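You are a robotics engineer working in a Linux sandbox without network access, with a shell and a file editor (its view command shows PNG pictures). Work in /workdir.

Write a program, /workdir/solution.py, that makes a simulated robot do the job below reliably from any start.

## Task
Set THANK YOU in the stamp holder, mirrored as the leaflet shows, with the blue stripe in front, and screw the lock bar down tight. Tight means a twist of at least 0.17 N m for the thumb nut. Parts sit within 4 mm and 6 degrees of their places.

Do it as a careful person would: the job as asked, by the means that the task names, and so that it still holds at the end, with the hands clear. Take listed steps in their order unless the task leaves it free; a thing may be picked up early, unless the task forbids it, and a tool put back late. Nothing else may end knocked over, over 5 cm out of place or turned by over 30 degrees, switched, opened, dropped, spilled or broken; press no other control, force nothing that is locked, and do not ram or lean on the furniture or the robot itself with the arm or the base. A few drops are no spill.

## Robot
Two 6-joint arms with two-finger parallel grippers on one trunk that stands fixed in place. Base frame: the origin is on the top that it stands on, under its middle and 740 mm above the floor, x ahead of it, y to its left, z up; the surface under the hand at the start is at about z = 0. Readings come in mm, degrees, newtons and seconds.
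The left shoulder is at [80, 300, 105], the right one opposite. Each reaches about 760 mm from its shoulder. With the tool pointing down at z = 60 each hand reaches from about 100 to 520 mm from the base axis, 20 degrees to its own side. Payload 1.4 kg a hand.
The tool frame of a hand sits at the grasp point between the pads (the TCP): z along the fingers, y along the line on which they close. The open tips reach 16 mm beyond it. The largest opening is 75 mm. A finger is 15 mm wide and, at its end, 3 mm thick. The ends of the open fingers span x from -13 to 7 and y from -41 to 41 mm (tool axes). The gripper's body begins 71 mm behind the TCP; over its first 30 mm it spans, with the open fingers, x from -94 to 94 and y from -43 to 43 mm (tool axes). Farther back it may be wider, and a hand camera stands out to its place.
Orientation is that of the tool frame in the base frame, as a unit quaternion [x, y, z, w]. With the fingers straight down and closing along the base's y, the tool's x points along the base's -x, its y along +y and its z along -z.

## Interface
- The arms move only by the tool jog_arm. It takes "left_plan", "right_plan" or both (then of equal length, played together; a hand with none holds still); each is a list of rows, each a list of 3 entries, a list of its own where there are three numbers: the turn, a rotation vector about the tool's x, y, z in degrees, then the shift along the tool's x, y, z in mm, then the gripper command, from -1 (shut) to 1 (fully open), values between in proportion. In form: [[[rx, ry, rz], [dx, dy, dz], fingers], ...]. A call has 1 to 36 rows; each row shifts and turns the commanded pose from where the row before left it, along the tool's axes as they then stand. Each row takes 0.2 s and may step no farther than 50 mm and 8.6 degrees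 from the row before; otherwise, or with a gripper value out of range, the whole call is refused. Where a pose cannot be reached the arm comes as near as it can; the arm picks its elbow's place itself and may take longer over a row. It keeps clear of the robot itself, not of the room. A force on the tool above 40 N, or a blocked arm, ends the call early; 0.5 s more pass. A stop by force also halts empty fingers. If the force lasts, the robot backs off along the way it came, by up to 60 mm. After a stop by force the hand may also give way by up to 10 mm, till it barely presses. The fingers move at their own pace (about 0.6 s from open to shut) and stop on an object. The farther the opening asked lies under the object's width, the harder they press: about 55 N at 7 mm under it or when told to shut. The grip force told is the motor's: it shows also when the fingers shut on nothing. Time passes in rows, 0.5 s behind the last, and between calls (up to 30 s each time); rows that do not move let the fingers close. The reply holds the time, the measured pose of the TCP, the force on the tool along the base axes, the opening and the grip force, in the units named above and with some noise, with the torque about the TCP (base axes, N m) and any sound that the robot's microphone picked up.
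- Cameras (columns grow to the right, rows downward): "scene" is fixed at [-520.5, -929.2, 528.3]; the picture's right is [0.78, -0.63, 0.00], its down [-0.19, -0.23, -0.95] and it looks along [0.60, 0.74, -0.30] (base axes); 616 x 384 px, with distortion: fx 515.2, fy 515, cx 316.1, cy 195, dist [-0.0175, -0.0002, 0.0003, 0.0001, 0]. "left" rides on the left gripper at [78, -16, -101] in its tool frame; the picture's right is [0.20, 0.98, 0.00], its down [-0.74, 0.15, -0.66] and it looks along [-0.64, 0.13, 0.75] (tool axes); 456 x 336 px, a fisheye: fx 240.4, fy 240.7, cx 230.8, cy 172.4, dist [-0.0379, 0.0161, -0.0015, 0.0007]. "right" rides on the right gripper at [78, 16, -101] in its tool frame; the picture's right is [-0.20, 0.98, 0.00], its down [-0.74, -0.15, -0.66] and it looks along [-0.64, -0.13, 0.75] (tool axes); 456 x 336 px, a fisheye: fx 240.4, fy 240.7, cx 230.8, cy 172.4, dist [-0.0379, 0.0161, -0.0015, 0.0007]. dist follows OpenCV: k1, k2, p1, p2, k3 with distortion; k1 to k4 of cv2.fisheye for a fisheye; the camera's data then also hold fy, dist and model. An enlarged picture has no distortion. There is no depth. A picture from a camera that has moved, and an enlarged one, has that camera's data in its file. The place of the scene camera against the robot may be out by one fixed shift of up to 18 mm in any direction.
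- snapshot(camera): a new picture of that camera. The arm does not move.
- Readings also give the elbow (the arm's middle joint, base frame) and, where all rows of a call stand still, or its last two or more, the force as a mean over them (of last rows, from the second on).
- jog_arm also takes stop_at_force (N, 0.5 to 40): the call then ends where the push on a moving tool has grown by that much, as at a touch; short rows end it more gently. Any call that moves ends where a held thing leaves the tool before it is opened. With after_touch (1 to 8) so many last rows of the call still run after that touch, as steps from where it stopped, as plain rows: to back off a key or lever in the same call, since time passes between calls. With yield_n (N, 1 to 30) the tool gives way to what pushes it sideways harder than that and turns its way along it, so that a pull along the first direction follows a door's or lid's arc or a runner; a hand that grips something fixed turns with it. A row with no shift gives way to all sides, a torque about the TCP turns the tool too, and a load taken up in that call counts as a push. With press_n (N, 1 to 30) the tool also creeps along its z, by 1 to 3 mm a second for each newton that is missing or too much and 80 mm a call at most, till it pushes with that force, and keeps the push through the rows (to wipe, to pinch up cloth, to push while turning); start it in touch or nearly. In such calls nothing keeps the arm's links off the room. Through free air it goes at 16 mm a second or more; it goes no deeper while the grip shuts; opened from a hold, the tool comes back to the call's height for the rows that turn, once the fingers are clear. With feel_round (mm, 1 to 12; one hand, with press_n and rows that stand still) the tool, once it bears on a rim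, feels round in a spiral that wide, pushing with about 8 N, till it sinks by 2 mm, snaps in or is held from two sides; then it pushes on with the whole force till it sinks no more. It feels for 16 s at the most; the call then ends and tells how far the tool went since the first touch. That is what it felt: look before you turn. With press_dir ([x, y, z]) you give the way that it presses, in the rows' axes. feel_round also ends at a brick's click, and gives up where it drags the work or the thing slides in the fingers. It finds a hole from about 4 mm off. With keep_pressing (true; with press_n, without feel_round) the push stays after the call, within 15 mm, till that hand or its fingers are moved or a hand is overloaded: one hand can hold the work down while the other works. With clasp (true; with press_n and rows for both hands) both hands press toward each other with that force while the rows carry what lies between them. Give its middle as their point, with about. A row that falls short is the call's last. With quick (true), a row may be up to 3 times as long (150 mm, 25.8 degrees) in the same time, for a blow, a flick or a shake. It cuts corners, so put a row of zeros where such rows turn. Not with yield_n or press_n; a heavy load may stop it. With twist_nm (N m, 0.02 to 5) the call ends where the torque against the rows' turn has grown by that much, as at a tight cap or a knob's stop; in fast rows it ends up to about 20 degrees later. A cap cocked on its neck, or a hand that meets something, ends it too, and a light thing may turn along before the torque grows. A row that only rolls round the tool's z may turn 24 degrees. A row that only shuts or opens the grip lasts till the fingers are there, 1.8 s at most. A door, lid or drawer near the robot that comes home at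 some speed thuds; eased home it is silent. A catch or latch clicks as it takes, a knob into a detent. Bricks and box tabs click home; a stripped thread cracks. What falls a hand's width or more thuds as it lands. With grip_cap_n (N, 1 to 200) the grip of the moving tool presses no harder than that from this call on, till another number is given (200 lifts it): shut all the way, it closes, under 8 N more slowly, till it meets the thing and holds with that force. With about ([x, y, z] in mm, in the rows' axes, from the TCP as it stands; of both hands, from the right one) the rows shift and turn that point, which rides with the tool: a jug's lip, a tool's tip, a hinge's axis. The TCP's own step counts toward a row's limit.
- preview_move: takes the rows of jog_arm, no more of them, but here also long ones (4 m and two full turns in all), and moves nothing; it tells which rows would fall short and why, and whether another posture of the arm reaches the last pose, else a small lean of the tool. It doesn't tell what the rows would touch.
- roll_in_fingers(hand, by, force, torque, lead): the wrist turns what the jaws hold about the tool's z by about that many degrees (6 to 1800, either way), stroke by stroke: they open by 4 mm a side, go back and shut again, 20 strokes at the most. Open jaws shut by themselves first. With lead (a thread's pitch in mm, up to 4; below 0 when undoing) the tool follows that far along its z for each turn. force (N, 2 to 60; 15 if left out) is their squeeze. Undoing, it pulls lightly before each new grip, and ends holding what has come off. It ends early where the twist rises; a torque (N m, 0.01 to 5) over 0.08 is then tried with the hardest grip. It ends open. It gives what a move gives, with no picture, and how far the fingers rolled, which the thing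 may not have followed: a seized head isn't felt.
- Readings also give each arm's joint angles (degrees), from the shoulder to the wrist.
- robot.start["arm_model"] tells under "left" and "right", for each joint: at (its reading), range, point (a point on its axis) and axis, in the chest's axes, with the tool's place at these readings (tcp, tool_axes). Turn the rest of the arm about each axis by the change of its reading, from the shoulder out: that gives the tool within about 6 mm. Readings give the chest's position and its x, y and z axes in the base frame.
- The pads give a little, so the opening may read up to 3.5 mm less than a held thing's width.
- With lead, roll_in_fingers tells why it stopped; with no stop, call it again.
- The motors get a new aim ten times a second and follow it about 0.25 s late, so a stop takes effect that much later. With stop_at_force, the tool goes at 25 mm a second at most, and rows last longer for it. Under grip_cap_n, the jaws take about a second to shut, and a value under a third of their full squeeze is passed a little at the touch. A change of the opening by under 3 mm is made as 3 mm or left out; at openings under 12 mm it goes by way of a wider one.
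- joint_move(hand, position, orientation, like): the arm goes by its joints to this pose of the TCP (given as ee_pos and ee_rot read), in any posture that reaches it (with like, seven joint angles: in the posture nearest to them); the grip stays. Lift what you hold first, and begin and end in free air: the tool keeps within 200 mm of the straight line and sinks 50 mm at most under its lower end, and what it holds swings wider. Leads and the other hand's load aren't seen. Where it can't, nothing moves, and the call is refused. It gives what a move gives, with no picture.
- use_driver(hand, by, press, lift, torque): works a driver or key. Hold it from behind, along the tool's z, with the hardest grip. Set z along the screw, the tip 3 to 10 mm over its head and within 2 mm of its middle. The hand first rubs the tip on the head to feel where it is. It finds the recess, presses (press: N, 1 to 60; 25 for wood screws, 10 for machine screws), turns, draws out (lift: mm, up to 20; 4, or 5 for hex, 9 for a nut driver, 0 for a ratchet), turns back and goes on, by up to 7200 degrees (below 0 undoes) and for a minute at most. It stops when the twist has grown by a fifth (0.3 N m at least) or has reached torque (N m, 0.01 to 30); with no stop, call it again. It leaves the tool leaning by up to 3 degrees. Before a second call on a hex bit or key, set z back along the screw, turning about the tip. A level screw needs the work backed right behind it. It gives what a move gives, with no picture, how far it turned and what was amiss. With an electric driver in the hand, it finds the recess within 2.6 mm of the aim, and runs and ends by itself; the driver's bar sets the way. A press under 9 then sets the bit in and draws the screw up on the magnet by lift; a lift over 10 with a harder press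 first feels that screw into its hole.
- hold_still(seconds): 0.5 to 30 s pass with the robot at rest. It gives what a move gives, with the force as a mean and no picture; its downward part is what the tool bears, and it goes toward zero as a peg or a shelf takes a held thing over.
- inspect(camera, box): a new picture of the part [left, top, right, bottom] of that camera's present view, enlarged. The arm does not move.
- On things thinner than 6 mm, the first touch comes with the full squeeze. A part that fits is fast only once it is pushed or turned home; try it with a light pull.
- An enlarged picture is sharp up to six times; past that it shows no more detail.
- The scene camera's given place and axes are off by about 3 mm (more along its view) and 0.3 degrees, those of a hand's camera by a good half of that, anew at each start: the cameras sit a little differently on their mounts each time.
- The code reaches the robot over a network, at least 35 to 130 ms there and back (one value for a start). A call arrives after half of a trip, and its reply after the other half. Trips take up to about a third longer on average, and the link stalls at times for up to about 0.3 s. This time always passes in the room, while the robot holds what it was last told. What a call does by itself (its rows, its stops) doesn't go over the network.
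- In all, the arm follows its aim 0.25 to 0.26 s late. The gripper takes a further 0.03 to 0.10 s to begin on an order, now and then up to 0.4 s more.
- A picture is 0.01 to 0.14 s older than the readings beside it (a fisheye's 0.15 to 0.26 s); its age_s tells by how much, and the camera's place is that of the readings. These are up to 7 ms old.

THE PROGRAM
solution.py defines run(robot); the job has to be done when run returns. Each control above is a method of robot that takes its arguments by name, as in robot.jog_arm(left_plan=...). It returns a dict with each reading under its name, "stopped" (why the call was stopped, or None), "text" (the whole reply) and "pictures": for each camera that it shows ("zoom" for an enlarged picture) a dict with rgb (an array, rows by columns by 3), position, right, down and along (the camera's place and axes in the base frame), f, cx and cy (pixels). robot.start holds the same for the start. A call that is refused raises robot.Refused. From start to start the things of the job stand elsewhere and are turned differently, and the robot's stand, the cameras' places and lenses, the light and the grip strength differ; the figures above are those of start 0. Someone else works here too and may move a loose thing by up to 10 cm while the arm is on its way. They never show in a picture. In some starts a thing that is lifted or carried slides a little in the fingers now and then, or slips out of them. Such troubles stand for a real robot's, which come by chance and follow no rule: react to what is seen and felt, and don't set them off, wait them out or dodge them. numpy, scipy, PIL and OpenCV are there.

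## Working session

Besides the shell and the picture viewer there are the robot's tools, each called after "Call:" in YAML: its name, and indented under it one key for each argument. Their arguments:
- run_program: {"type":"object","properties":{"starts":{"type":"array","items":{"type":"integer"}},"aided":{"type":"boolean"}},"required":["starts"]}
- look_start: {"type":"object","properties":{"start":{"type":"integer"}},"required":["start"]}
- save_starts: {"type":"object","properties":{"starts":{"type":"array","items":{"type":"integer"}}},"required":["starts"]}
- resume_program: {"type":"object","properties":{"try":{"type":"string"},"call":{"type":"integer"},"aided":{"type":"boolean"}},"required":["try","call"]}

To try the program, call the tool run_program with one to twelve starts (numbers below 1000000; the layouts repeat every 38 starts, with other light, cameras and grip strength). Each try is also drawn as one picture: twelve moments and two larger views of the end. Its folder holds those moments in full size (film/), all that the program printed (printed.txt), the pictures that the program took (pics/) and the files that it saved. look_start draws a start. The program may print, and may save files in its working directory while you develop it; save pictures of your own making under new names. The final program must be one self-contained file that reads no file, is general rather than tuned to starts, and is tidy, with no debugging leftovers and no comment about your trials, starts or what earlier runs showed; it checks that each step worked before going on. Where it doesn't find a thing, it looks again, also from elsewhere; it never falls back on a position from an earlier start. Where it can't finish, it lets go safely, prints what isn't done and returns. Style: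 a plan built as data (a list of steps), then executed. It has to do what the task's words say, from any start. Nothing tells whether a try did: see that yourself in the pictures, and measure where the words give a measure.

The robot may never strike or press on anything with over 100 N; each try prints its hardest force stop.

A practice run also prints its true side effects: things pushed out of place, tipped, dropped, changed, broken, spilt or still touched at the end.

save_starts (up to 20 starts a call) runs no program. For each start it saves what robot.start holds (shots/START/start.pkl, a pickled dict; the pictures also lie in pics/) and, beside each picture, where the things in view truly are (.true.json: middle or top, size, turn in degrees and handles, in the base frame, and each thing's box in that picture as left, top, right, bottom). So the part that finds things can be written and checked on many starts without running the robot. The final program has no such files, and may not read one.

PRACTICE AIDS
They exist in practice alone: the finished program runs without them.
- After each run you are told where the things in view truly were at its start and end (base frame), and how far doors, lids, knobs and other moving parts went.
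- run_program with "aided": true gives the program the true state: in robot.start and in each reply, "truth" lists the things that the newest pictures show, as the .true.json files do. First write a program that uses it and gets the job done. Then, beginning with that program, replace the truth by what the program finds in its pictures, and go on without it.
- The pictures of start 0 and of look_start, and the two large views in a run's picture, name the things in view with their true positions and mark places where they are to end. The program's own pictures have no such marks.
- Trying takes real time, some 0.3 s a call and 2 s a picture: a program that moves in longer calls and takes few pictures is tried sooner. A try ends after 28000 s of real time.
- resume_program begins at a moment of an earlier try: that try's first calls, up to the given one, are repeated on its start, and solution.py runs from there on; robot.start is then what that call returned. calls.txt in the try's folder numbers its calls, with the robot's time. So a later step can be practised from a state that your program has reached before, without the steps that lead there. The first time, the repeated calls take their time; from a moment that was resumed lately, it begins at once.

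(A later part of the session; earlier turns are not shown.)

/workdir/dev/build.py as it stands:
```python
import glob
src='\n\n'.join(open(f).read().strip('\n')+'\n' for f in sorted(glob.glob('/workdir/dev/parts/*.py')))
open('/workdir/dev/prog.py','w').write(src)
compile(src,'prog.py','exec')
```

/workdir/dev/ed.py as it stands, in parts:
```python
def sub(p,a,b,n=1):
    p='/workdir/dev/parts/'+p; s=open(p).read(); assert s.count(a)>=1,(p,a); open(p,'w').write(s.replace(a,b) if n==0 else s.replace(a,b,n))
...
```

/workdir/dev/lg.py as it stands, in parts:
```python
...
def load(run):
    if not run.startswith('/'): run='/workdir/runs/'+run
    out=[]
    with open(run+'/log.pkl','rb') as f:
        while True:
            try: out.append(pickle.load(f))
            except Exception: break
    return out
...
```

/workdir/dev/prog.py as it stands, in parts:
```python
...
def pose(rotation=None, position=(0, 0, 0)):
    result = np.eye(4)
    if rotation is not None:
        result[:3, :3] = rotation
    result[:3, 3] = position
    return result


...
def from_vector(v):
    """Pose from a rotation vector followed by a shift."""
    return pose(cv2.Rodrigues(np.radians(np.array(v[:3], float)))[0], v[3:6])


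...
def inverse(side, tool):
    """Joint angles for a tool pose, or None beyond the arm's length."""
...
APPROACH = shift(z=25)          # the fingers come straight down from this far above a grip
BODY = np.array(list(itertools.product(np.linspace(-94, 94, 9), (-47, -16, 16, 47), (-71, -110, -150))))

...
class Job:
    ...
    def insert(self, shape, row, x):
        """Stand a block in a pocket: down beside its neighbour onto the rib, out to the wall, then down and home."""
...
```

```bash
cd /workdir; cat dev/parts/30_shapes.py | sed -n 1,190p
```

```text
# ------------------------------------------------------- the things' shapes

# The holder's origin is on the table under the middle of its rib; x runs along the rib, and the
# blue stripe lies toward -y.
FLOOR, RIB_TOP, WALL_TOP = 12.0, 17.85, 22.65
POCKET_END, POCKET_INNER, POCKET_MIDDLE, POCKET_OUTER = 51.1, 9.0, 21.53, 34.07
LAST_LANE = 38.7     # a block passes the end wall safely with its middle no farther out
STUD_X, STUD_TOP = 70.0, 42.0
SWEPT_RADIUS = 113.0  # the holder needs this much room to turn
FRONT_YAW = -90.0     # the turn at which its stripe is toward the robot
THREAD_TOP, PITCH = 36.0, 1.0   # a nut drops onto its stud till its foot is this high
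NUT_SEAT = 29.85      # and is screwed down to this height


def box(low, high, place=np.eye(4), inset=0.0):
    return place, np.minimum(low, high) + inset, np.maximum(low, high) - inset


class Holder:
    rough, depth_error, turn_error = .2, .001, (.1, .1, .1)
    low, high = (-90, -51.8, 2), (90, 44.85, FLOOR)
    stripe_middle = -46.5
    parts = ([box(low, high, inset=.25), box((-82.7, -POCKET_INNER, 0), (82.7, POCKET_INNER, RIB_TOP), inset=.25)]
             + [box((-57, s * POCKET_OUTER, 0), (57, s * 39.8, WALL_TOP), inset=.25) for s in (-1, 1)]
             + [box((t * POCKET_END, s * POCKET_INNER, 0), (t * 57, s * 39.8, WALL_TOP), inset=.25)
                for s in (-1, 1) for t in (-1, 1)]
             + [box((s * STUD_X - 5, -5, 0), (s * STUD_X + 5, 5, STUD_TOP)) for s in (-1, 1)])

    def __init__(self):
        step, (x, front, back, z) = 4, (40.05, -50.45, -42.6, 12.7)
        end, inner, outer, top = POCKET_END, POCKET_INNER, POCKET_OUTER, WALL_TOP
        lines = [((-x, front, z), (x, front, z), (0, -1, 0), BLUE), ((-x, back, z), (x, back, z), (0, 1, 0), BLUE)]
        for s in (-1, 1):
            lines += [((s * x, front, z), (s * x, back, z), (s, 0, 0), BLUE),
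                      ((-end, s * outer, top), (end, s * outer, top), (0, s, 0), RIM),
                      ((-57, s * 39.8, top), (57, s * 39.8, top), (0, -s, 0), FOLD),
                      ((-82.7, s * inner, RIB_TOP), (82.7, s * inner, RIB_TOP), (0, -s, 0), RIM),
                      ((s * 82.7, -inner, RIB_TOP), (s * 82.7, inner, RIB_TOP), (-s, 0, 0), FOLD)]
            for t in (-1, 1):
                lines += [((t * end, s * inner, top), (t * end, s * outer, top), (t, 0, 0), RIM),
                          ((t * 57, s * inner, top), (t * 57, s * 39.8, top), (-t, 0, 0), FOLD)]
        self.lines = np.vstack([straight_edge(*line, step) for line in lines])

    def edges(self, eye):
        edges = np.vstack(box_edges(self.low, self.high, eye, PLATE, FOLD, (4, 4, 4)) + [self.lines])
        return edges[~hidden(edges[:, :3], eye, self.parts)]


class Stud:
    """The part of a stud that stands out of the lock bar; its origin is the middle of its tip."""
    rough, depth_error, turn_error = .15, .05, (100, 100, 100)
    low, high = (-3, -3, -11), (3, 3, 0)
    radius, tip_radius, chamfer = 2.95, 2.05, 1.2

    def edges(self, eye):
        toward = eye * (1, 1, 0) / norm(eye[:2])
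        shoulder = round_edge((0, 0, -self.chamfer), self.radius, 1, FOLD, 36)
        flanks = [straight_edge(self.radius * side + (0, 0, self.low[2]), self.radius * side, side, FOLD, .5)
                  for side in np.outer((-1, 1), np.cross((0, 0, 1), toward))]
        return np.vstack(flanks + [shoulder[abs(shoulder[:, 6:9] @ toward + .3) < .35],
                                   round_edge((0, 0, 0), self.tip_radius, 1, FOLD, 24)])


HOLDER, STUD = Holder(), Stud()

# The middle lines of each letter's strokes, as seen on its block from above.
RING = [(5.6 * np.cos(t), 7.1 * np.sin(t)) for t in np.linspace(0, 2 * np.pi, 25)]
BOWL = [(5.5 * np.cos(t), -1.8 - 5.4 * np.sin(t)) for t in np.linspace(0, np.pi, 13)]
STROKES = {
    "T": [[(-7, 7), (7, 7)], [(0, 7), (0, -8.5)]],
    "H": [[(-5.5, -8.5), (-5.5, 8.5)], [(5.5, -8.5), (5.5, 8.5)], [(-5.5, 0), (5.5, 0)]],
    "A": [[(-6.1, -8.1), (0, 8.1), (6.1, -8.1)], [(-4, -3.2), (4, -3.2)]],
    "N": [[(-5.7, -8.5), (-5.7, 8.5)], [(5.7, -8.5), (5.7, 8.5)], [(-5.3, -7.7), (5.3, 7.7)]],
    "K": [[(5.7, -8.5), (5.7, 8.5)], [(-6.1, 7.7), (4.8, -1.9)], [(-6.1, -7.7), (1.2, 1.2)]],
    "Y": [[(0, -8.5), (0, -.7)], [(-6.2, 7.6), (0, -.7), (6.2, 7.6)]],
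    "O": [RING + RING[1:2]],
    "U": [[(5.5, 8.5)] + BOWL + [(-5.5, 8.5)]],
    "V": [[(-6.1, 8.1), (0, -8.1), (6.1, 8.1)]],
    "E": [[(5.4, -8.5), (5.4, 8.5)], [(-5.6, 7), (5.4, 7)], [(-4.2, 0), (5.4, 0)], [(-5.6, -7), (5.4, -7)]],
    "L": [[(5.4, -8.5), (5.4, 8.5)], [(-5.8, -7), (5.4, -7)]],
}
STROKE_WIDTH = 3.0
SPARE_LETTERS = ("V", "E", "L")


def glyph_outlines(name):
    """Polygons that together cover a glyph."""
    if name == "heart":
        t = np.linspace(0, 2 * np.pi, 60)
        y = 13 * np.cos(t) - 5 * np.cos(2 * t) - 2 * np.cos(3 * t) - np.cos(4 * t)
        return [np.c_[7.8 * np.sin(t) ** 3, .495 * y + 1.2]]
    outlines = []
    for line in map(np.array, STROKES[name]):
        across = np.diff(line, axis=0)[:, ::-1] * (1.0, -1.0)
        across *= STROKE_WIDTH / 2 / norm(across, 1)[:, None]
        outlines += [np.array([a + n, b + n, b - n, a - n]) for a, b, n in zip(line, line[1:], across)]
        outlines += [np.array([p + m, p + n, p - m, p - n]) for p, m, n in zip(line[1:], across, across[1:])]
    return outlines


class Block:
    """A wooden block with a raised glyph, upright toward +y; its origin is the middle of its foot."""
    rough, depth_error, turn_error = .2, .005, (.5, .5, .5)
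    low, high = (-10, -12, 0), (10, 12, 30)
    relief = 33.0
    grips, grip_height, lean, sways = (0, 90, 180, 270), 23, 10, (0, -14, 14, -28, 28)
    raster, half = 10, 16

    def __init__(self, name):
        self.name = name
        self.turns = 2 if name in ("H", "N", "O") else 1
        self.mask = np.zeros((2 * self.half * self.raster + 1,) * 2, np.uint8)
        for outline in glyph_outlines(name):
            cv2.fillPoly(self.mask, [((outline + self.half) * self.raster).round().astype(np.int32)], 1)
        rim = np.vstack([c[::10, 0] for c in cv2.findContours(self.mask, cv2.RETR_LIST, cv2.CHAIN_APPROX_NONE)[0]])
        slope = np.dstack(np.gradient(cv2.GaussianBlur(self.mask.astype(np.float32), (0, 0), 5))[::-1])[rim[:, 1], rim[:, 0]]
        straight = norm(slope, 1) > .92 * np.median(norm(slope, 1))
        self.rim = rim[straight] / self.raster - self.half
        self.outward = -slope[straight] / norm(slope[straight], 1)[:, None]

    def inked(self, points):
        index = np.clip(((points + self.half) * self.raster).round().astype(int), 0, len(self.mask) - 1)
        return self.mask[index[..., 1], index[..., 0]] > 0

    def edges(self, eye):
        edges = box_edges(self.low, self.high, eye, WOOD, FOLD, (1.2, 1.2, 1.2), .5)
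        if eye[2] > self.relief + 5:
            facing = ((eye[:2] - self.rim) * self.outward).sum(1) > 0
            z = np.where(facing, self.high[2], self.relief)
            run = (eye[:2] - self.rim) / (eye[2] - z)[:, None]
            heights = np.linspace(self.high[2], self.relief, 6)[:, None] - z
            clear = ~self.inked(self.rim + .5 * self.outward + heights[..., None] * run).any(0)
            outward = np.c_[self.outward, np.zeros(len(z))]
            edges.append(edge_points(np.c_[self.rim, z], np.cross((0, 0, 1), outward), outward, INK)[clear])
        return np.vstack(edges)


class Fallen:
    """A block that is not on its foot, whatever its glyph; if it lies on a side, the glyph is at its +x end."""
    name, lean, sways = "fallen block", 0, (0, -14, 14)
    rough, depth_error, turn_error = .25, .005, (1, 1, 1)

    def __init__(self, length, width, top, on_glyph=False):
        self.low, self.high = (-length / 2, -width / 2, 3 * on_glyph), (length / 2, width / 2, top)
        self.turns, self.grips = (2, Block.grips) if on_glyph else (1, (0, 180))
        self.grip_height = top - 8

    def edges(self, eye):
        return np.vstack(box_edges(self.low, self.high, eye, WOOD, FOLD, (1.2, 1.2, 5), .5))


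class Bar:
    """The lock bar, with its length along x."""
    name, turns = "bar", 2
    rough, depth_error, turn_error = .2, .012, (2.5, 1, .2)
    low, high = (-82.2, -8.75, 0), (82.2, 8.75, 12)
    hole = 3.75
    grips, grip_height, lean, sways = (0,), 12.5, 5, (0,)

    def edges(self, eye):
        return np.vstack(box_edges(self.low, self.high, eye, INK, None, (5, .8, 1.5), .7)
                         + [round_edge((s * STUD_X, 0, self.high[2]), self.hole, 1, INK, 32) for s in (-1, 1)])


class Nut:
    """A knurled thumb nut."""
    name, turns = "nut", 12
    rough, depth_error, turn_error = .4, .01, (2, 2, 1000)
    low, high = (-12.5, -12.5, 0), (12.5, 12.5, 13)
    radius, hole, boss = 12.2, 3.2, 3.6
    grips, grip_height, lean, sways = (0,), 11.5, 0, (0, -10, 10)

    def edges(self, eye):
        top = round_edge((0, 0, self.high[2]), self.radius, 1, BRASS, 48)
        foot = round_edge((0, 0, self.boss), self.radius, 1, BRASS, 48)
        facing = ((eye - top[:, :3]) * top[:, 6:9]).sum(1) > 0
        top[facing, 9:] = FOLD
        return np.vstack([top, foot[facing], round_edge((0, 0, self.high[2]), self.hole, 1, FOLD, 20)])


BLOCKS = {name: Block(name) for name in list(STROKES) + ["heart"]}
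FALLEN = [Fallen(30, 24, 20), Fallen(30, 20, 24), Fallen(20, 24, 33, on_glyph=True)]
BAR, NUT = Bar(), Nut()
```

```bash
cd /workdir; cat dev/lg.py | head -40; python - <<'E'
import json,glob
for f in glob.glob('shots/10/pics/*scene.true.json'):
    d=json.load(open(f))
    for t in (d if isinstance(d,list) else d.get('things',d)):
        print(t.get('name'),t.get('centre') or t.get('top'),t.get('size'),t.get('yaw'))
E
```

```text
import pickle,cv2,numpy as np,glob
def load(run):
    if not run.startswith('/'): run='/workdir/runs/'+run
    out=[]
    with open(run+'/log.pkl','rb') as f:
        while True:
            try: out.append(pickle.load(f))
            except Exception: break
    return out
def pic(r,cam=None):
    p=r['pictures']; c=cam or list(p)[0]
    return dict(p[c],rgb=cv2.imdecode(p[c]['rgb'],1))
stamp holder [333.0, -20.0, 21.0] [180.0, 97.0, 42.0] -87.0
letter t block [448.0, 111.0, 17.0] [20.0, 24.0, 33.0] 113.0
letter a block [225.0, -65.0, 17.0] [20.0, 24.0, 33.0] 49.0
letter n block [139.0, -67.0, 17.0] [20.0, 24.0, 33.0] -86.0
letter k block [288.0, 135.0, 17.0] [20.0, 24.0, 33.0] -82.0
heart block [458.0, 189.0, 17.0] [20.0, 24.0, 33.0] -2.0
letter y block [164.0, -186.0, 17.0] [20.0, 24.0, 33.0] 58.0
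letter o block [325.0, -211.0, 17.0] [20.0, 24.0, 33.0] 177.0
letter u block [174.0, 27.0, 17.0] [20.0, 24.0, 33.0] 129.0
heart block [109.0, 134.0, 17.0] [20.0, 24.0, 33.0] 160.0
lock bar [454.0, -73.0, 6.0] [164.0, 18.0, 12.0] -96.0
thumb nut [380.0, -164.0, 7.0] [25.0, 25.0, 13.0] 62.0
thumb nut [275.0, -246.0, 7.0] [25.0, 25.0, 13.0] 57.0
letter e block [325.0, -295.0, 17.0] [20.0, 24.0, 33.0] -87.0
letter v block [325.0, 215.0, 17.0] [20.0, 24.0, 33.0] -89.0
lantern post [435.0, -433.0, 80.0] [18.0, 18.0, 149.0] 90.0
```

```bash
cd /workdir; python - <<'E'
import sys; sys.path.insert(0,'dev')
from lg import *
np.set_printoptions(precision=1,suppress=True,linewidth=200)
L=load('036_start10')
for i in range(212,220):
    n,k,r,_=L[i]
    print(i,n,len(k.get('right_plan',[])), r.get('stopped'), np.array(r.get('right_ee_pos',0)), np.array(r.get('right_joint angles',0)), r.get('right_force'), r.get('right_gripper_width'))
print(L[217][2]['text'][:600])
E
```

```text
212 preview_move 32 None 0 0 None None
213 jog_arm 13 None [173.6 247.7 103.6] [ 72.5  51.    0.   40.8  58.8  61.1 -38.9] [-1.4, -3.1, -0.7] 40.0
214 inspect 0 None 0 0 None None
215 jog_arm 7 None [182.7 248.5  69.7] [ 71.7  50.7   0.   49.   51.3  61.2 -39.9] [-1.1, -2.4, -0.9] 37.0
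216 inspect 0 None 0 0 None None
217 jog_arm 33 None [179.  250.   44.7] [ 72.2  50.7   0.   54.7  45.6  61.5 -39.2] [-1.1, -0.7, -1.0] 37.0
218 hold_still 0 None [178.9 250.1  44.7] [ 72.2  50.7   0.   54.7  45.6  61.5 -39.2] [0.3, -1.5, -0.9] 37.0
219 jog_arm 7 None [180.1 250.   85.5] [ 72.1  51.4   0.   44.2  55.2  61.4 -39.3] [1.0, 0.8, -0.3] 37.0
clock: 335.8
left_ee_pos: [124.7, 675.7, 206.7]
left_ee_rot: [-0.641, 0.755, 0.091, 0.104]
left_force: [-0.3, -0.8, 0.5]
left_ft_torque: [0.03, 0.0, 0.0]
left_gripper_width: 34.0
left_grasp_force: 0.0
left_joint angles: [-80.1, 24.1, 0.0, 55.4, 84.6, 90.5, 0.5]
left_elbow: [82.1, 425.9, 346.0]
right_ee_pos: [179.0, 250.0, 44.7]
right_ee_rot: [0.81, -0.478, -0.298, -0.165]
right_force: [-1.1, -0.7, -1.0]
right_ft_torque: [-0.01, 0.0, -0.01]
right_gripper_width: 37.0
right_grasp_force: 0.0
right_joint angles: [72.2, 50.7, 0.0, 54.7, 45.6, 61.5, -39.2]
right_elbow: [129.0, -86.9, 272.0]
right joi
```

```bash
cd /workdir; python - <<'E'
import sys; sys.path.insert(0,'dev')
from lg import *
import prog as P
np.set_printoptions(precision=1,suppress=True,linewidth=200)
L=load('036_start10')
aim=None
for i in range(205,220):
    n,k,r,_=L[i]
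    if n=='joint_move' and k['hand']=='right':
        aim=P.pose(P.Rotation.from_quat(k['orientation']).as_matrix(),k['position'])
    if n=='jog_arm' and 'right_plan' in k and aim is not None:
        for j,row in enumerate(k['right_plan']):
            aim=aim@P.from_vector(np.r_[row[0],row[1]])
            if i==217 and j%2: print('   ',j,aim[:3,3],P.inverse(-1,aim))
        print(i,aim[:3,3],P.inverse(-1,aim),np.delete(r['right_joint angles'],2),r['right_ee_pos'])
E
```

```text
213 [177.4 247.5  97.7] [ 72.3  51.8  40.4  59.   61.7 -38.9] [ 72.5  51.   40.8  58.8  61.1 -38.9] [173.6, 247.7, 103.6]
215 [185.4 247.8  66.8] [ 71.4  51.   49.   51.3  61.1 -39.7] [ 71.7  50.7  49.   51.3  61.2 -39.9] [182.7, 248.5, 69.7]
    1 [180.7 248.9  70.1] [ 71.9  50.4  49.5  50.9  61.2 -39.7]
    3 [180.9 248.6  66.7] [ 71.9  50.4  50.2  50.3  61.2 -39.5]
    5 [181.  248.4  63.4] [ 71.9  50.5  50.7  49.9  61.2 -39.4]
    7 [181.  248.4  62.4] [ 71.9  50.6  50.9  49.7  61.2 -39.3]
    9 [180.9 248.4  59. ] [ 71.9  50.5  51.7  48.9  61.2 -39.4]
    11 [180.8 248.5  55.7] [ 71.9  50.5  52.4  48.1  61.2 -39.2]
    13 [180.8 248.6  52.4] [ 71.9  50.5  53.2  47.4  61.2 -39.3]
    15 [180.8 248.7  49. ] [ 71.9  50.6  53.8  46.7  61.2 -39.2]
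    17 [180.7 248.8  45.7] [ 71.9  50.6  54.6  45.9  61.2 -39.3]
    19 [180.7 248.9  42.4] [ 71.9  50.7  55.2  45.2  61.2 -39.2]
    21 [180.7 248.9  42.4] [ 71.9  50.7  55.2  45.2  61.2 -39.3]
    23 [180.6 248.9  42.4] [ 71.9  50.6  55.2  45.2  61.3 -39.3]
    25 [180.7 248.8  42.4] [ 71.9  50.6  55.2  45.2  61.2 -39.3]
    27 [180.7 248.9  42.3] [ 71.9  50.6  55.2  45.2  61.2 -39.3]
    29 [180.6 248.8  42.4] [ 71.9  50.6  55.3  45.2  61.3 -39.3]
    31 [180.6 248.9  42.4] [ 71.9  50.6  55.2  45.2  61.3 -39.3]
217 [176.4 249.8  42.4] [ 72.4  50.7  55.2  45.2  61.2 -39.3] [ 72.2  50.7  54.7  45.6  61.5 -39.2] [179.0, 250.0, 44.7]
219 [177.2 250.9  87.1] [ 72.4  51.2  44.1  55.2  61.5 -39.3] [ 72.1  51.4  44.2  55.2  61.4 -39.3] [180.1, 250.0, 85.5]
```

```bash
cd /workdir; cat dev/ed.py; python - <<'E'
import sys; sys.path.insert(0,'dev')
from ed import *
sub('75_plan','BODY = np.array(list(itertools.product(np.linspace(-94, 94, 9), (-47, -16, 16, 47), (-71, -110, -150))))',
'''BODY = np.array([(x, y, z) for x in np.linspace(-94, 94, 9) for z in (-71, -110, -150)
                 for y in np.linspace(-47, 47, 7 if (abs(x), z) == (94, -71) else 4)])''')
E
python dev/build.py
```

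```text
def sub(p,a,b,n=1):
    p='/workdir/dev/parts/'+p; s=open(p).read(); assert s.count(a)>=1,(p,a); open(p,'w').write(s.replace(a,b) if n==0 else s.replace(a,b,n))
def between(p,a,b,new):
    p='/workdir/dev/parts/'+p; s=open(p).read(); i=s.index(a); j=s.index(b,i) if b else len(s); open(p,'w').write(s[:i]+new+s[j:])Traceback (most recent call last):
  File "<stdin>", line 3, in <module>
  File "/workdir/dev/ed.py", line 2, in sub
    p='/workdir/dev/parts/'+p; s=open(p).read(); assert s.count(a)>=1,(p,a); open(p,'w').write(s.replace(a,b) if n==0 else s.replace(a,b,n))
                                 ~~~~^^^
FileNotFoundError: [Errno 2] No such file or directory: '/workdir/dev/parts/75_plan'
```

Call:
run_program:
  starts: [2,7,10,18,31,9,6,19,26,23]
  aided: true

```text
start 2: the program ran to its end; ended at 1601 s after 953 calls; force stops 2, the hardest at 40 N; side effects: none; picture: runs/037_start2/film.png
truly, at the start (base frame, mm): stamp holder middle [331.0, 49.0, 21.0], turned -81.0 degrees; letter t block middle [348.0, -326.0, 17.0], turned 63.0 degrees; letter h block middle [395.0, 299.0, 17.0], turned 131.0 degrees; letter a block middle [392.0, -115.0, 17.0], turned -168.0 degrees; letter n block middle [233.0, -80.0, 17.0], turned -108.0 degrees; letter k block middle [424.0, 151.0, 17.0], turned 38.0 degrees; heart block middle [168.0, 145.0, 17.0], turned -86.0 degrees; letter y block middle [455.0, -190.0, 17.0], turned 177.0 degrees; letter o block middle [149.0, -134.0, 17.0], turned 48.0 degrees; letter u block middle [197.0, -13.0, 17.0], turned -86.0 degrees; heart block middle [200.0, 311.0, 17.0], turned 57.0 degrees; lock bar middle [464.0, -40.0, 6.0], turned 87.0 degrees; thumb nut middle [481.0, 75.0, 7.0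], turned 62.0 degrees; thumb nut middle [282.0, -99.0, 7.0], turned 132.0 degrees; lantern post middle [435.0, -383.0, 80.0], turned 90.0 degrees; letter v block middle [325.0, 265.0, 17.0], turned -89.0 degrees
truly, at the end (base frame, mm): stamp holder middle [331.0, 49.0, 21.0], turned -81.0 degrees; letter t block middle [362.0, 12.0, 29.0], turned -81.0 degrees; letter h block middle [359.0, 32.0, 29.0], turned -81.0 degrees; letter a block middle [356.0, 52.0, 29.0], turned -81.0 degrees; letter n block middle [353.0, 72.0, 29.0], turned 99.0 degrees; letter k block middle [350.0, 92.0, 29.0], turned -81.0 degrees; heart block middle [168.0, 145.0, 17.0], turned -86.0 degrees; letter y block middle [316.0, 26.0, 29.0], turned -82.0 degrees; letter o block middle [313.0, 46.0, 29.0], turned 98.0 degrees; letter u block middle [197.0, -14.0, 17.0], turned -86.0 degrees; heart block middle [200.0, 311.0, 17.0], turned 57.0 degrees; lock bar middle [465.0, -40.0, 6.0], turned 87.0 degrees; thumb nut middle [481.0, 75.0, 7.0], turned 62.0 degrees; thumb nut middle [205.0, -156.0, 7.0], turned 126.0 degrees; pink mailer middle [112.0, 690.0, 2.0], turned -90.0 degrees; pink mailer back wall middle [203.0, 690.0, 2.0], turned to -0.0 degrees (shut 90.0, open 0.0)
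truly, parts that move: pink mailer back wall turns from 90 (shut) to 0 (open) degrees: -0 at the start, -0 to -0 on the way, -0 at the end; pink mailer right back ear turns from 90 (shut) to 0 (open) degrees: 0 at the start, 0 to 0 on the way, 0 at the end; pink mailer right outer wall turns from 90 (shut) to 0 (open) degrees: -0 at the start, -0 to -0 on the way, -0 at the end; pink mailer right lid wing turns from 90 (shut) to 0 (open) degrees: 0 at the start, 0 to 0 on the way, 0 at the end
finished

start 7: the program ran to its end; ended at 1546 s after 879 calls; force stops 0; side effects: none; picture: runs/037_start7/film.png
truly, at the start (base frame, mm): stamp holder middle [339.0, -2.0, 21.0], turned -97.0 degrees; letter t block middle [425.0, -150.0, 17.0], turned -177.0 degrees; letter h block middle [452.0, 131.0, 17.0], turned -114.0 degrees; letter a block middle [196.0, 226.0, 17.0], turned 159.0 degrees; letter n block middle [313.0, 160.0, 17.0], turned -15.0 degrees; letter k block middle [242.0, -11.0, 17.0], turned 14.0 degrees; heart block middle [262.0, 149.0, 17.0], turned 102.0 degrees; letter y block middle [146.0, -48.0, 17.0], turned 149.0 degrees; letter o block middle [405.0, -262.0, 17.0], turned -166.0 degrees; letter u block middle [234.0, 305.0, 17.0], turned 163.0 degrees; heart block middle [286.0, -162.0, 17.0], turned 39.0 degrees; lock bar middle [446.0, -34.0, 6.0], turned 100.0 degrees; thumb nut middle [238.0, 48.0, 7.0], turned 99.0 degrees; thumb nut middle [130.0, 24.0, 7.0], turned 71.0 degrees; lantern post middle [435.0, -383.0, 80.0], turned 90.0 degrees; letter v block middle [325.0, 265.0, 17.0], turned -89.0 degrees
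truly, at the end (base frame, mm): stamp holder middle [339.0, -2.0, 21.0], turned -97.0 degrees; letter t block middle [359.0, -46.0, 29.0], turned -97.0 degrees; letter h block middle [361.0, -26.0, 29.0], turned 83.0 degrees; letter a block middle [364.0, -6.0, 29.0], turned -97.0 degrees; letter n block middle [366.0, 14.0, 29.0], turned 83.0 degrees; letter k block middle [368.0, 34.0, 29.0], turned -97.0 degrees; heart block middle [254.0, 151.0, 17.0], turned 107.0 degrees; letter y block middle [318.0, -22.0, 29.0], turned -97.0 degrees; letter o block middle [321.0, 0.0, 29.0], turned -97.0 degrees; letter u block middle [234.0, 305.0, 17.0], turned 163.0 degrees; heart block middle [288.0, -164.0, 17.0], turned 37.0 degrees; lock bar middle [446.0, -34.0, 6.0], turned 100.0 degrees; thumb nut middle [238.0, 48.0, 7.0], turned 99.0 degrees; thumb nut middle [130.0, 24.0, 7.0], turned 71.0 degrees; pink mailer middle [112.0, 690.0, 2.0], turned -90.0 degrees; pink mailer back wall middle [203.0, 690.0, 2.0], turned to -0.0 degrees (shut 90.0, open 0.0)
truly, parts that move: pink mailer back wall turns from 90 (shut) to 0 (open) degrees: -0 at the start, -0 to -0 on the way, -0 at the end; pink mailer right back ear turns from 90 (shut) to 0 (open) degrees: 0 at the start, 0 to 0 on the way, 0 at the end; pink mailer right outer wall turns from 90 (shut) to 0 (open) degrees: -0 at the start, -0 to -0 on the way, -0 at the end; pink mailer right lid wing turns from 90 (shut) to 0 (open) degrees: 0 at the start, 0 to 0 on the way, 0 at the end
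finished

start 10: the program ran to its end; ended at 1691 s after 980 calls; force stops 0; side effects: none; picture: runs/037_start10/film.png
truly, at the start (base frame, mm): stamp holder middle [333.0, -20.0, 21.0], turned -87.0 degrees; letter t block middle [448.0, 111.0, 17.0], turned 113.0 degrees; letter a block middle [225.0, -65.0, 17.0], turned 49.0 degrees; letter n block middle [139.0, -67.0, 17.0], turned -86.0 degrees; letter k block middle [288.0, 135.0, 17.0], turned -82.0 degrees; heart block middle [458.0, 189.0, 17.0], turned -2.0 degrees; letter y block middle [164.0, -186.0, 17.0], turned 58.0 degrees; letter o block middle [325.0, -211.0, 17.0], turned 177.0 degrees; letter u block middle [174.0, 27.0, 17.0], turned 129.0 degrees; heart block middle [109.0, 134.0, 17.0], turned 160.0 degrees; lock bar middle [454.0, -73.0, 6.0], turned -96.0 degrees; thumb nut middle [380.0, -164.0, 7.0], turned 62.0 degrees; thumb nut middle [275.0, -246.0, 7.0], turned 57.0 degrees; letter e block middle [325.0, -295.0, 17.0], turned -87.0 degrees; letter v block middle [325.0, 215.0, 17.0], turned -89.0 degrees; lantern post middle [435.0, -433.0, 80.0], turned 90.0 degrees
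truly, at the end (base frame, mm): stamp holder middle [333.0, -20.0, 21.0], turned -87.0 degrees; letter t block middle [360.0, -59.0, 29.0], turned -87.0 degrees; letter h block middle [359.0, -39.0, 29.0], turned 93.0 degrees; letter a block middle [358.0, -19.0, 29.0], turned -87.0 degrees; letter n block middle [357.0, 1.0, 29.0], turned -87.0 degrees; letter k block middle [356.0, 21.0, 29.0], turned -87.0 degrees; letter y block middle [316.0, -39.0, 29.0], turned -87.0 degrees; letter o block middle [315.0, -19.0, 29.0], turned -87.0 degrees; letter u block middle [175.0, 30.0, 17.0], turned 129.0 degrees; heart block middle [109.0, 134.0, 17.0], turned 160.0 degrees; lock bar middle [454.0, -73.0, 6.0], turned -96.0 degrees; thumb nut middle [380.0, -164.0, 7.0], turned 62.0 degrees; thumb nut middle [275.0, -246.0, 7.0], turned 57.0 degrees; doily panel middle [285.0, -575.0, 59.0], turned 0.0 degrees; doily panel middle [285.0, -537.0, 59.0], turned 0.0 degrees; pink mailer right lid wing middle [292.0, 535.0, 2.0], turned to 0.0 degrees (shut 90.0, open 0.0)
truly, parts that move: pink mailer back wall turns from 90 (shut) to 0 (open) degrees: -0 at the start, -0 to -0 on the way, -0 at the end; pink mailer right back ear turns from 90 (shut) to 0 (open) degrees: 0 at the start, 0 to 0 on the way, 0 at the end; pink mailer right lid wing turns from 90 (shut) to 0 (open) degrees: 0 at the start, 0 to 0 on the way, 0 at the end; pink mailer right inner wall turns from 90 (shut) to 0 (open) degrees: 0 at the start, 0 to 0 on the way, 0 at the end; pink mailer left outer wall turns from 90 (shut) to 0 (open) degrees: -0 at the start, -0 to -0 on the way, -0 at the end; pink mailer left inner wall turns from 90 (shut) to 0 (open) degrees: 0 at the start, 0 to 0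 on the way, 0 at the end
finished

start 18: the program ran to its end; ended at 407 s after 280 calls; force stops 0; side effects: none; picture: runs/037_start18/film.png
truly, at the start (base frame, mm): stamp holder middle [315.0, 69.0, 21.0], turned 89.0 degrees; letter t block middle [333.0, -101.0, 17.0], turned 122.0 degrees; letter h block middle [134.0, 294.0, 17.0], turned 32.0 degrees; letter a block middle [147.0, 76.0, 17.0], turned 60.0 degrees; letter n block middle [270.0, 199.0, 17.0], turned 26.0 degrees; letter k block middle [260.0, 320.0, 17.0], turned -111.0 degrees; heart block middle [202.0, 111.0, 17.0], turned 153.0 degrees; letter y block middle [281.0, -72.0, 17.0], turned -81.0 degrees; letter o block middle [379.0, -213.0, 17.0], turned -141.0 degrees; letter u block middle [245.0, -132.0, 17.0], turned -113.0 degrees; heart block middle [169.0, 196.0, 17.0], turned 34.0 degrees; lock bar middle [440.0, -50.0, 6.0], turned -114.0 degrees; thumb nut middle [450.0, -191.0, 7.0], turned 158.0 degrees; thumb nut middle [556.0, -183.0, 7.0], turned 4.0 degrees; lantern post middle [435.0, -383.0, 80.0], turned 90.0 degrees; letter v block middle [325.0, 265.0, 17.0], turned -89.0 degrees
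truly, at the end (base frame, mm): stamp holder middle [315.0, 69.0, 21.0], turned 89.0 degrees; letter t block middle [333.0, -101.0, 17.0], turned 122.0 degrees; letter h block middle [134.0, 294.0, 17.0], turned 32.0 degrees; letter a block middle [147.0, 76.0, 17.0], turned 60.0 degrees; letter n block middle [270.0, 199.0, 17.0], turned 26.0 degrees; letter k block middle [260.0, 320.0, 17.0], turned -111.0 degrees; heart block middle [202.0, 111.0, 17.0], turned 153.0 degrees; letter y block middle [281.0, -72.0, 17.0], turned -81.0 degrees; letter o block middle [379.0, -213.0, 17.0], turned -141.0 degrees; letter u block middle [245.0, -132.0, 17.0], turned -113.0 degrees; heart block middle [169.0, 196.0, 17.0], turned 34.0 degrees; lock bar middle [440.0, -50.0, 6.0], turned -114.0 degrees; thumb nut middle [450.0, -191.0, 7.0], turned 158.0 degrees; thumb nut middle [556.0, -183.0, 7.0], turned 4.0 degrees; pink mailer middle [112.0, 690.0, 2.0], turned -90.0 degrees; pink mailer back wall middle [203.0, 690.0, 2.0], turned to -0.0 degrees (shut 90.0, open 0.0)
truly, parts that move: pink mailer back wall turns from 90 (shut) to 0 (open) degrees: -0 at the start, -0 to -0 on the way, -0 at the end; pink mailer right outer wall turns from 90 (shut) to 0 (open) degrees: -0 at the start, -0 to -0 on the way, -0 at the end; pink mailer right wall top turns from 90 (shut) to 0 (open) degrees: 0 at the start, 0 to 0 on the way, 0 at the end; pink mailer right back ear turns from 90 (shut) to 0 (open) degrees: 0 at the start, 0 to 0 on the way, 0 at the end; pink mailer right lid wing turns from 90 (shut) to 0 (open) degrees: 0 at the start, 0 to 0 on the way, 0 at the end
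Not done: measure the arms against the holder; turn the blue stripe to the front; set T; set H; set

start 31: the program ran to its end; ended at 2187 s after 1110 calls; force stops 0; side effects: none; picture: runs/037_start31/film.png
truly, at the start (base frame, mm): stamp holder middle [331.0, 37.0, 21.0], turned -1.0 degrees; letter t block middle [133.0, -203.0, 17.0], turned 35.0 degrees; letter h block middle [313.0, 338.0, 17.0], turned -162.0 degrees; letter a block middle [157.0, 75.0, 17.0], turned -162.0 degrees; letter n block middle [325.0, 209.0, 17.0], turned 3.0 degrees; letter k block middle [378.0, 206.0, 17.0], turned 174.0 degrees; heart block middle [165.0, -58.0, 17.0], turned -146.0 degrees; letter y block middle [366.0, -100.0, 17.0], turned -82.0 degrees; letter o block middle [342.0, -193.0, 17.0], turned -175.0 degrees; letter u block middle [432.0, 232.0, 17.0], turned 112.0 degrees; heart block middle [219.0, -59.0, 17.0], turned 38.0 degrees; lock bar middle [478.0, 50.0, 6.0], turned -100.0 degrees; thumb nut middle [295.0, -59.0, 7.0], turned 68.0 degrees; thumb nut middle [445.0, -218.0, 7.0], turned -143.0 degrees; lantern post middle [435.0, -383.0, 80.0], turned 90.0 degrees; letter v block middle [325.0, 265.0, 17.0], turned -89.0 degrees
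truly, at the end (base frame, mm): stamp holder middle [330.0, 37.0, 21.0], turned -78.0 degrees; letter h block middle [359.0, 22.0, 29.0], turned 102.0 degrees; letter a block middle [355.0, 42.0, 29.0], turned -78.0 degrees; letter n block middle [351.0, 61.0, 29.0], turned -78.0 degrees; letter k block middle [347.0, 81.0, 29.0], turned -78.0 degrees; heart block middle [304.0, 73.0, 29.0], turned -79.0 degrees; letter y block middle [316.0, 14.0, 29.0], turned -78.0 degrees; letter o block middle [312.0, 34.0, 29.0], turned -78.0 degrees; heart block middle [320.0, -5.0, 29.0], turned -78.0 degrees; lock bar middle [334.0, 38.0, 24.0], turned -78.0 degrees; thumb nut middle [348.0, -30.0, 36.0], turned -51.0 degrees; thumb nut middle [319.0, 107.0, 36.0], turned 34.0 degrees; pink mailer back wall middle [203.0, 690.0, 2.0], turned to -0.0 degrees (shut 90.0, open 0.0); pink mailer right outer wall middle [112.0, 565.0, 2.0], turned to -0.0 degrees (shut 90.0, open 0.0); pink mailer right back ear middle [201.0, 574.0, 2.0], turned to 0.0 degrees (shut 90.0, open 0.0); pink mailer left back ear middle [201.0, 806.0, 2.0], turned to 0.0 degrees (shut 90.0, open 0.0)
truly, parts that move: pink mailer back wall turns from 90 (shut) to 0 (open) degrees: -0 at the start, -0 to -0 on the way, -0 at the end; pink mailer front wall turns from 90 (shut) to 0 (open) degrees: 0 at the start, 0 to 0 on the way, 0 at the end; pink mailer right back ear turns from 90 (shut) to 0 (open) degrees: 0 at the start, 0 to 0 on the way, 0 at the end; pink mailer right lid wing turns from 90 (shut) to 0 (open) degrees: 0 at the start, 0 to 0 on the way, 0 at the end; pink mailer right outer wall turns from 90 (shut) to 0 (open) degrees: -0 at the start, -0 to -0 on the way, -0 at the end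; pink mailer left back ear turns from 90 (shut) to 0 (open) degrees: 0 at the start, 0 to 0 on the way, 0 at the end
THANK YOU is set and the lock bar is tight.

start 9: the program ran to its end; ended at 2885 s after 1116 calls; force stops 0; side effects: none; picture: runs/037_start9/film.png
truly, at the start (base frame, mm): stamp holder middle [261.0, 19.0, 21.0], turned -97.0 degrees; letter t block middle [416.0, -83.0, 17.0], turned -168.0 degrees; letter h block middle [111.0, 135.0, 17.0], turned -26.0 degrees; letter a block middle [225.0, -119.0, 17.0], turned 112.0 degrees; letter n block middle [408.0, 246.0, 17.0], turned -119.0 degrees; letter k block middle [338.0, 182.0, 17.0], turned 64.0 degrees; heart block middle [292.0, 154.0, 17.0], turned -97.0 degrees; letter y block middle [404.0, -142.0, 17.0], turned -178.0 degrees; letter o block middle [43.0, -104.0, 17.0], turned 117.0 degrees; letter u block middle [254.0, 196.0, 17.0], turned 127.0 degrees; heart block middle [109.0, 51.0, 17.0], turned -7.0 degrees; lock bar middle [391.0, 30.0, 6.0], turned 57.0 degrees; thumb nut middle [356.0, -221.0, 7.0], turned 26.0 degrees; thumb nut middle [123.0, -119.0, 7.0], turned -177.0 degrees; lantern post middle [385.0, -333.0, 80.0], turned 90.0 degrees; letter v block middle [275.0, 315.0, 17.0], turned -89.0 degrees
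truly, at the end (base frame, mm): stamp holder middle [261.0, 19.0, 21.0], turned -97.0 degrees; letter t block middle [281.0, -24.0, 29.0], turned -97.0 degrees; letter h block middle [283.0, -5.0, 29.0], turned -97.0 degrees; letter a block middle [286.0, 16.0, 29.0], turned -98.0 degrees; letter n block middle [288.0, 36.0, 29.0], turned 83.0 degrees; letter k block middle [291.0, 56.0, 29.0], turned -96.0 degrees; heart block middle [238.0, -19.0, 29.0], turned -96.0 degrees; letter y block middle [241.0, 1.0, 29.0], turned -96.0 degrees; letter o block middle [243.0, 21.0, 29.0], turned 84.0 degrees; letter u block middle [245.0, 41.0, 29.0], turned -97.0 degrees; heart block middle [248.0, 62.0, 29.0], turned -97.0 degrees; lock bar middle [264.0, 18.0, 24.0], turned -97.0 degrees; thumb nut middle [272.0, 88.0, 36.0], turned 67.0 degrees; thumb nut middle [256.0, -51.0, 36.0], turned -52.0 degrees; pink mailer right back ear middle [151.0, 624.0, 2.0], turned to 0.0 degrees (shut 90.0, open 0.0); pink mailer back wall middle [153.0, 740.0, 2.0], turned to -0.0 degrees (shut 90.0, open 0.0)
truly, parts that move: pink mailer right lid wing turns from 90 (shut) to 0 (open) degrees: 0 at the start, 0 to 0 on the way, 0 at the end; pink mailer lid turns from 90 (shut) to 0 (open) degrees: -0 at the start, -0 to -0 on the way, -0 at the end; pink mailer right back ear turns from 90 (shut) to 0 (open) degrees: 0 at the start, 0 to 0 on the way, 0 at the end; pink mailer back wall turns from 90 (shut) to 0 (open) degrees: -0 at the start, -0 to -0 on the way, -0 at the end
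Not done: press the lock bar down

start 6: the program ran to its end; ended at 1109 s after 700 calls; force stops 0; side effects: none; picture: runs/037_start6/film.png
truly, at the start (base frame, mm): stamp holder middle [258.0, 47.0, 21.0], turned -89.0 degrees; letter t block middle [0.0, -124.0, 17.0], turned 81.0 degrees; letter h block middle [149.0, 14.0, 17.0], turned -124.0 degrees; letter a block middle [300.0, -125.0, 17.0], turned -64.0 degrees; letter k block middle [127.0, 183.0, 17.0], turned 51.0 degrees; heart block middle [203.0, 336.0, 17.0], turned 75.0 degrees; letter y block middle [135.0, 66.0, 17.0], turned 124.0 degrees; letter o block middle [99.0, -46.0, 17.0], turned 161.0 degrees; letter u block middle [210.0, 170.0, 17.0], turned -158.0 degrees; heart block middle [387.0, 148.0, 17.0], turned -153.0 degrees; lock bar middle [373.0, 22.0, 6.0], turned -103.0 degrees; thumb nut middle [25.0, -79.0, 7.0], turned 39.0 degrees; thumb nut middle [316.0, -198.0, 7.0], turned -121.0 degrees; lantern post middle [335.0, -383.0, 80.0], turned 90.0 degrees; lantern post middle [335.0, -431.0, 80.0], turned 90.0 degrees; letter v block middle [225.0, 265.0, 17.0], turned -89.0 degrees
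truly, at the end (base frame, mm): stamp holder middle [258.0, 47.0, 21.0], turned -89.0 degrees; letter t block middle [284.0, 6.0, 29.0], turned -89.0 degrees; letter h block middle [284.0, 26.0, 29.0], turned -89.0 degrees; letter a block middle [283.0, 47.0, 29.0], turned -89.0 degrees; letter n block middle [283.0, 67.0, 29.0], turned 91.0 degrees; letter k block middle [282.0, 87.0, 29.0], turned -88.0 degrees; heart block middle [239.0, 87.0, 29.0], turned -89.0 degrees; letter y block middle [240.0, 26.0, 29.0], turned -89.0 degrees; letter o block middle [240.0, 46.0, 29.0], turned 91.0 degrees; letter u block middle [239.0, 66.0, 29.0], turned -89.0 degrees; heart block middle [241.0, 5.0, 29.0], turned -89.0 degrees; lock bar middle [262.0, 46.0, 24.0], turned -89.0 degrees; thumb nut middle [263.0, -23.0, 42.0], turned -44.0 degrees; thumb nut middle [260.0, 117.0, 42.0], turned 29.0 degrees; pink mailer back wall middle [103.0, 690.0, 2.0], turned to -0.0 degrees (shut 90.0, open 0.0); doily panel middle [185.0, -525.0, 59.0], turned 0.0 degrees
truly, parts that move: pink mailer back wall turns from 90 (shut) to 0 (open) degrees: -0 at the start, -0 to -0 on the way, -0 at the end; pink mailer lid turns from 90 (shut) to 0 (open) degrees: -0 at the start, -0 to -0 on the way, -0 at the end; pink mailer right back ear turns from 90 (shut) to 0 (open) degrees: 0 at the start, 0 to 0 on the way, 0 at the end; pink mailer right lid wing turns from 90 (shut) to 0 (open) degrees: 0 at the start, 0 to 0 on the way, 0 at the end
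Not done: tighten the right nut; tighten the left nut

start 19: the program ran to its end; ended at 2068 s after 1032 calls; force stops 0; side effects: none; picture: runs/037_start19/film.png
truly, at the start (base frame, mm): stamp holder middle [227.0, 4.0, 21.0], turned -90.0 degrees; letter t block middle [47.0, 92.0, 17.0], turned -95.0 degrees; letter h block middle [323.0, 213.0, 17.0], turned -177.0 degrees; letter a block middle [88.0, -34.0, 17.0], turned 56.0 degrees; letter n block middle [233.0, 192.0, 17.0], turned 160.0 degrees; letter k block middle [377.0, 143.0, 17.0], turned -172.0 degrees; heart block middle [142.0, 128.0, 17.0], turned 26.0 degrees; letter y block middle [228.0, -137.0, 17.0], turned -36.0 degrees; letter o block middle [364.0, -210.0, 17.0], turned -178.0 degrees; letter u block middle [125.0, 32.0, 17.0], turned -19.0 degrees; heart block middle [87.0, -113.0, 17.0], turned 108.0 degrees; lock bar middle [360.0, -26.0, 6.0], turned -52.0 degrees; thumb nut middle [115.0, -171.0, 7.0], turned 116.0 degrees; thumb nut middle [296.0, -152.0, 7.0], turned -90.0 degrees; lantern post middle [335.0, -383.0, 80.0], turned 90.0 degrees; lantern post middle [335.0, -431.0, 80.0], turned 90.0 degrees
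truly, at the end (base frame, mm): stamp holder middle [225.0, 4.0, 21.0], turned -90.0 degrees; letter t block middle [250.0, -37.0, 29.0], turned -90.0 degrees; letter h block middle [250.0, -16.0, 29.0], turned 90.0 degrees; letter a block middle [250.0, 4.0, 29.0], turned -90.0 degrees; letter n block middle [250.0, 24.0, 29.0], turned 90.0 degrees; letter k block middle [250.0, 45.0, 29.0], turned -90.0 degrees; heart block middle [207.0, -36.0, 29.0], turned -90.0 degrees; letter y block middle [207.0, -16.0, 29.0], turned -90.0 degrees; letter o block middle [207.0, 4.0, 29.0], turned -90.0 degrees; letter u block middle [207.0, 25.0, 29.0], turned -90.0 degrees; heart block middle [207.0, 45.0, 29.0], turned -90.0 degrees; lock bar middle [228.0, 4.0, 24.0], turned 90.0 degrees; thumb nut middle [229.0, 74.0, 36.0], turned 135.0 degrees; thumb nut middle [228.0, -66.0, 36.0], turned 45.0 degrees; pink mailer back wall middle [103.0, 690.0, 2.0], turned to -0.0 degrees (shut 90.0, open 0.0); doily panel middle [185.0, -525.0, 59.0], turned 0.0 degrees
truly, parts that move: pink mailer right lid wing turns from 90 (shut) to 0 (open) degrees: 0 at the start, 0 to 0 on the way, 0 at the end; pink mailer back wall turns from 90 (shut) to 0 (open) degrees: -0 at the start, -0 to -0 on the way, -0 at the end; pink mailer lid turns from 90 (shut) to 0 (open) degrees: -0 at the start, -0 to -0 on the way, -0 at the end
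THANK YOU is set and the lock bar is tight.

start 26: the program ran to its end; ended at 3830 s after 2087 calls; force stops 0; side effects: none; picture: runs/037_start26/film.png
truly, at the start (base frame, mm): stamp holder middle [278.0, 41.0, 21.0], turned -93.0 degrees; letter t block middle [266.0, -152.0, 17.0], turned 166.0 degrees; letter h block middle [188.0, 34.0, 17.0], turned -59.0 degrees; letter a block middle [107.0, 125.0, 17.0], turned -87.0 degrees; letter n block middle [78.0, 49.0, 17.0], turned 104.0 degrees; letter k block middle [152.0, 218.0, 17.0], turned 22.0 degrees; heart block middle [263.0, 227.0, 17.0], turned 94.0 degrees; letter y block middle [341.0, -123.0, 17.0], turned 82.0 degrees; letter o block middle [134.0, 49.0, 17.0], turned -149.0 degrees; letter u block middle [252.0, -94.0, 17.0], turned 30.0 degrees; heart block middle [269.0, 174.0, 17.0], turned -36.0 degrees; lock bar middle [386.0, -17.0, 6.0], turned -91.0 degrees; thumb nut middle [327.0, 173.0, 7.0], turned -151.0 degrees; thumb nut middle [409.0, -189.0, 7.0], turned -2.0 degrees; lantern post middle [385.0, -383.0, 80.0], turned 90.0 degrees; lantern post middle [385.0, -431.0, 80.0], turned 90.0 degrees
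truly, at the end (base frame, mm): stamp holder middle [278.0, 41.0, 21.0], turned -93.0 degrees; letter t block middle [302.0, -1.0, 29.0], turned -93.0 degrees; letter h block middle [302.0, 19.0, 29.0], turned -93.0 degrees; letter a block middle [304.0, 39.0, 29.0], turned -93.0 degrees; letter n block middle [304.0, 59.0, 29.0], turned 87.0 degrees; letter k block middle [305.0, 79.0, 29.0], turned -93.0 degrees; heart block middle [262.0, 81.0, 29.0], turned -93.0 degrees; letter y block middle [259.0, 21.0, 29.0], turned -93.0 degrees; letter o block middle [260.0, 41.0, 29.0], turned -93.0 degrees; letter u block middle [261.0, 61.0, 29.0], turned -93.0 degrees; heart block middle [258.0, 1.0, 29.0], turned -93.0 degrees; lock bar middle [282.0, 40.0, 24.0], turned -93.0 degrees; thumb nut middle [278.0, -29.0, 42.0], turned 115.0 degrees; thumb nut middle [396.0, -188.0, 13.0], turned -92.0 degrees; pink mailer back wall middle [153.0, 690.0, 2.0], turned to -0.0 degrees (shut 90.0, open 0.0); pink mailer middle [62.0, 690.0, 2.0], turned -90.0 degrees
truly, parts that move: pink mailer right lid wing turns from 90 (shut) to 0 (open) degrees: 0 at the start, 0 to 0 on the way, 0 at the end; pink mailer right back ear turns from 90 (shut) to 0 (open) degrees: 0 at the start, 0 to 0 on the way, 0 at the end; pink mailer back wall turns from 90 (shut) to 0 (open) degrees: -0 at the start, -0 to -0 on the way, -0 at the end
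Not done: press the lock bar down; put the left nut on; tighten the right nut; tighten the left nut

start 23: the program ran to its end; ended at 1782 s after 902 calls; force stops 0; side effects: none; picture: runs/037_start23/film.png
truly, at the start (base frame, mm): stamp holder middle [236.0, -54.0, 21.0], turned -90.0 degrees; letter t block middle [94.0, 42.0, 17.0], turned 87.0 degrees; letter h block middle [159.0, 139.0, 17.0], turned 33.0 degrees; letter a block middle [320.0, -353.0, 17.0], turned 122.0 degrees; letter n block middle [121.0, -99.0, 17.0], turned -57.0 degrees; letter k block middle [229.0, 123.0, 17.0], turned -61.0 degrees; heart block middle [169.0, 76.0, 17.0], turned 36.0 degrees; letter y block middle [385.0, -247.0, 17.0], turned -85.0 degrees; letter u block middle [148.0, 2.0, 17.0], turned -150.0 degrees; heart block middle [308.0, -182.0, 17.0], turned -57.0 degrees; lock bar middle [368.0, -42.0, 6.0], turned -104.0 degrees; thumb nut middle [75.0, -152.0, 7.0], turned -17.0 degrees; thumb nut middle [322.0, -235.0, 7.0], turned 133.0 degrees; lantern post middle [335.0, -433.0, 80.0], turned 90.0 degrees; letter e block middle [225.0, -295.0, 17.0], turned -87.0 degrees; lantern post middle [335.0, -481.0, 80.0], turned 90.0 degrees
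truly, at the end (base frame, mm): stamp holder middle [236.0, -54.0, 21.0], turned -91.0 degrees; letter t block middle [260.0, -96.0, 29.0], turned -91.0 degrees; letter h block middle [260.0, -76.0, 29.0], turned -91.0 degrees; letter a block middle [261.0, -56.0, 29.0], turned -91.0 degrees; letter n block middle [261.0, -35.0, 29.0], turned -91.0 degrees; letter k block middle [262.0, -14.0, 29.0], turned -91.0 degrees; heart block middle [217.0, -95.0, 29.0], turned -91.0 degrees; letter y block middle [217.0, -75.0, 29.0], turned -91.0 degrees; letter o block middle [218.0, -55.0, 29.0], turned -91.0 degrees; letter u block middle [218.0, -35.0, 29.0], turned -91.0 degrees; heart block middle [218.0, -15.0, 29.0], turned -91.0 degrees; lock bar middle [239.0, -54.0, 24.0], turned -91.0 degrees; thumb nut middle [241.0, 16.0, 36.0], turned -3.0 degrees; thumb nut middle [238.0, -124.0, 36.0], turned 55.0 degrees; doily panel middle [185.0, -575.0, 59.0], turned 0.0 degrees; pink mailer back wall middle [103.0, 640.0, 2.0], turned to -0.0 degrees (shut 90.0, open 0.0)
truly, parts that move: pink mailer back wall turns from 90 (shut) to 0 (open) degrees: -0 at the start, -0 to -0 on the way, -0 at the end; pink mailer right lid wing turns from 90 (shut) to 0 (open) degrees: 0 at the start, 0 to 0 on the way, 0 at the end; pink mailer lid turns from 90 (shut) to 0 (open) degrees: -0 at the start, -0 to -0 on the way, -0 at the end; pink mailer left back ear turns from 90 (shut) to 0 (open) degrees: 0 at the start, 0 to 0 on the way, 0 at the end
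THANK YOU is set and the lock bar is tight.
```

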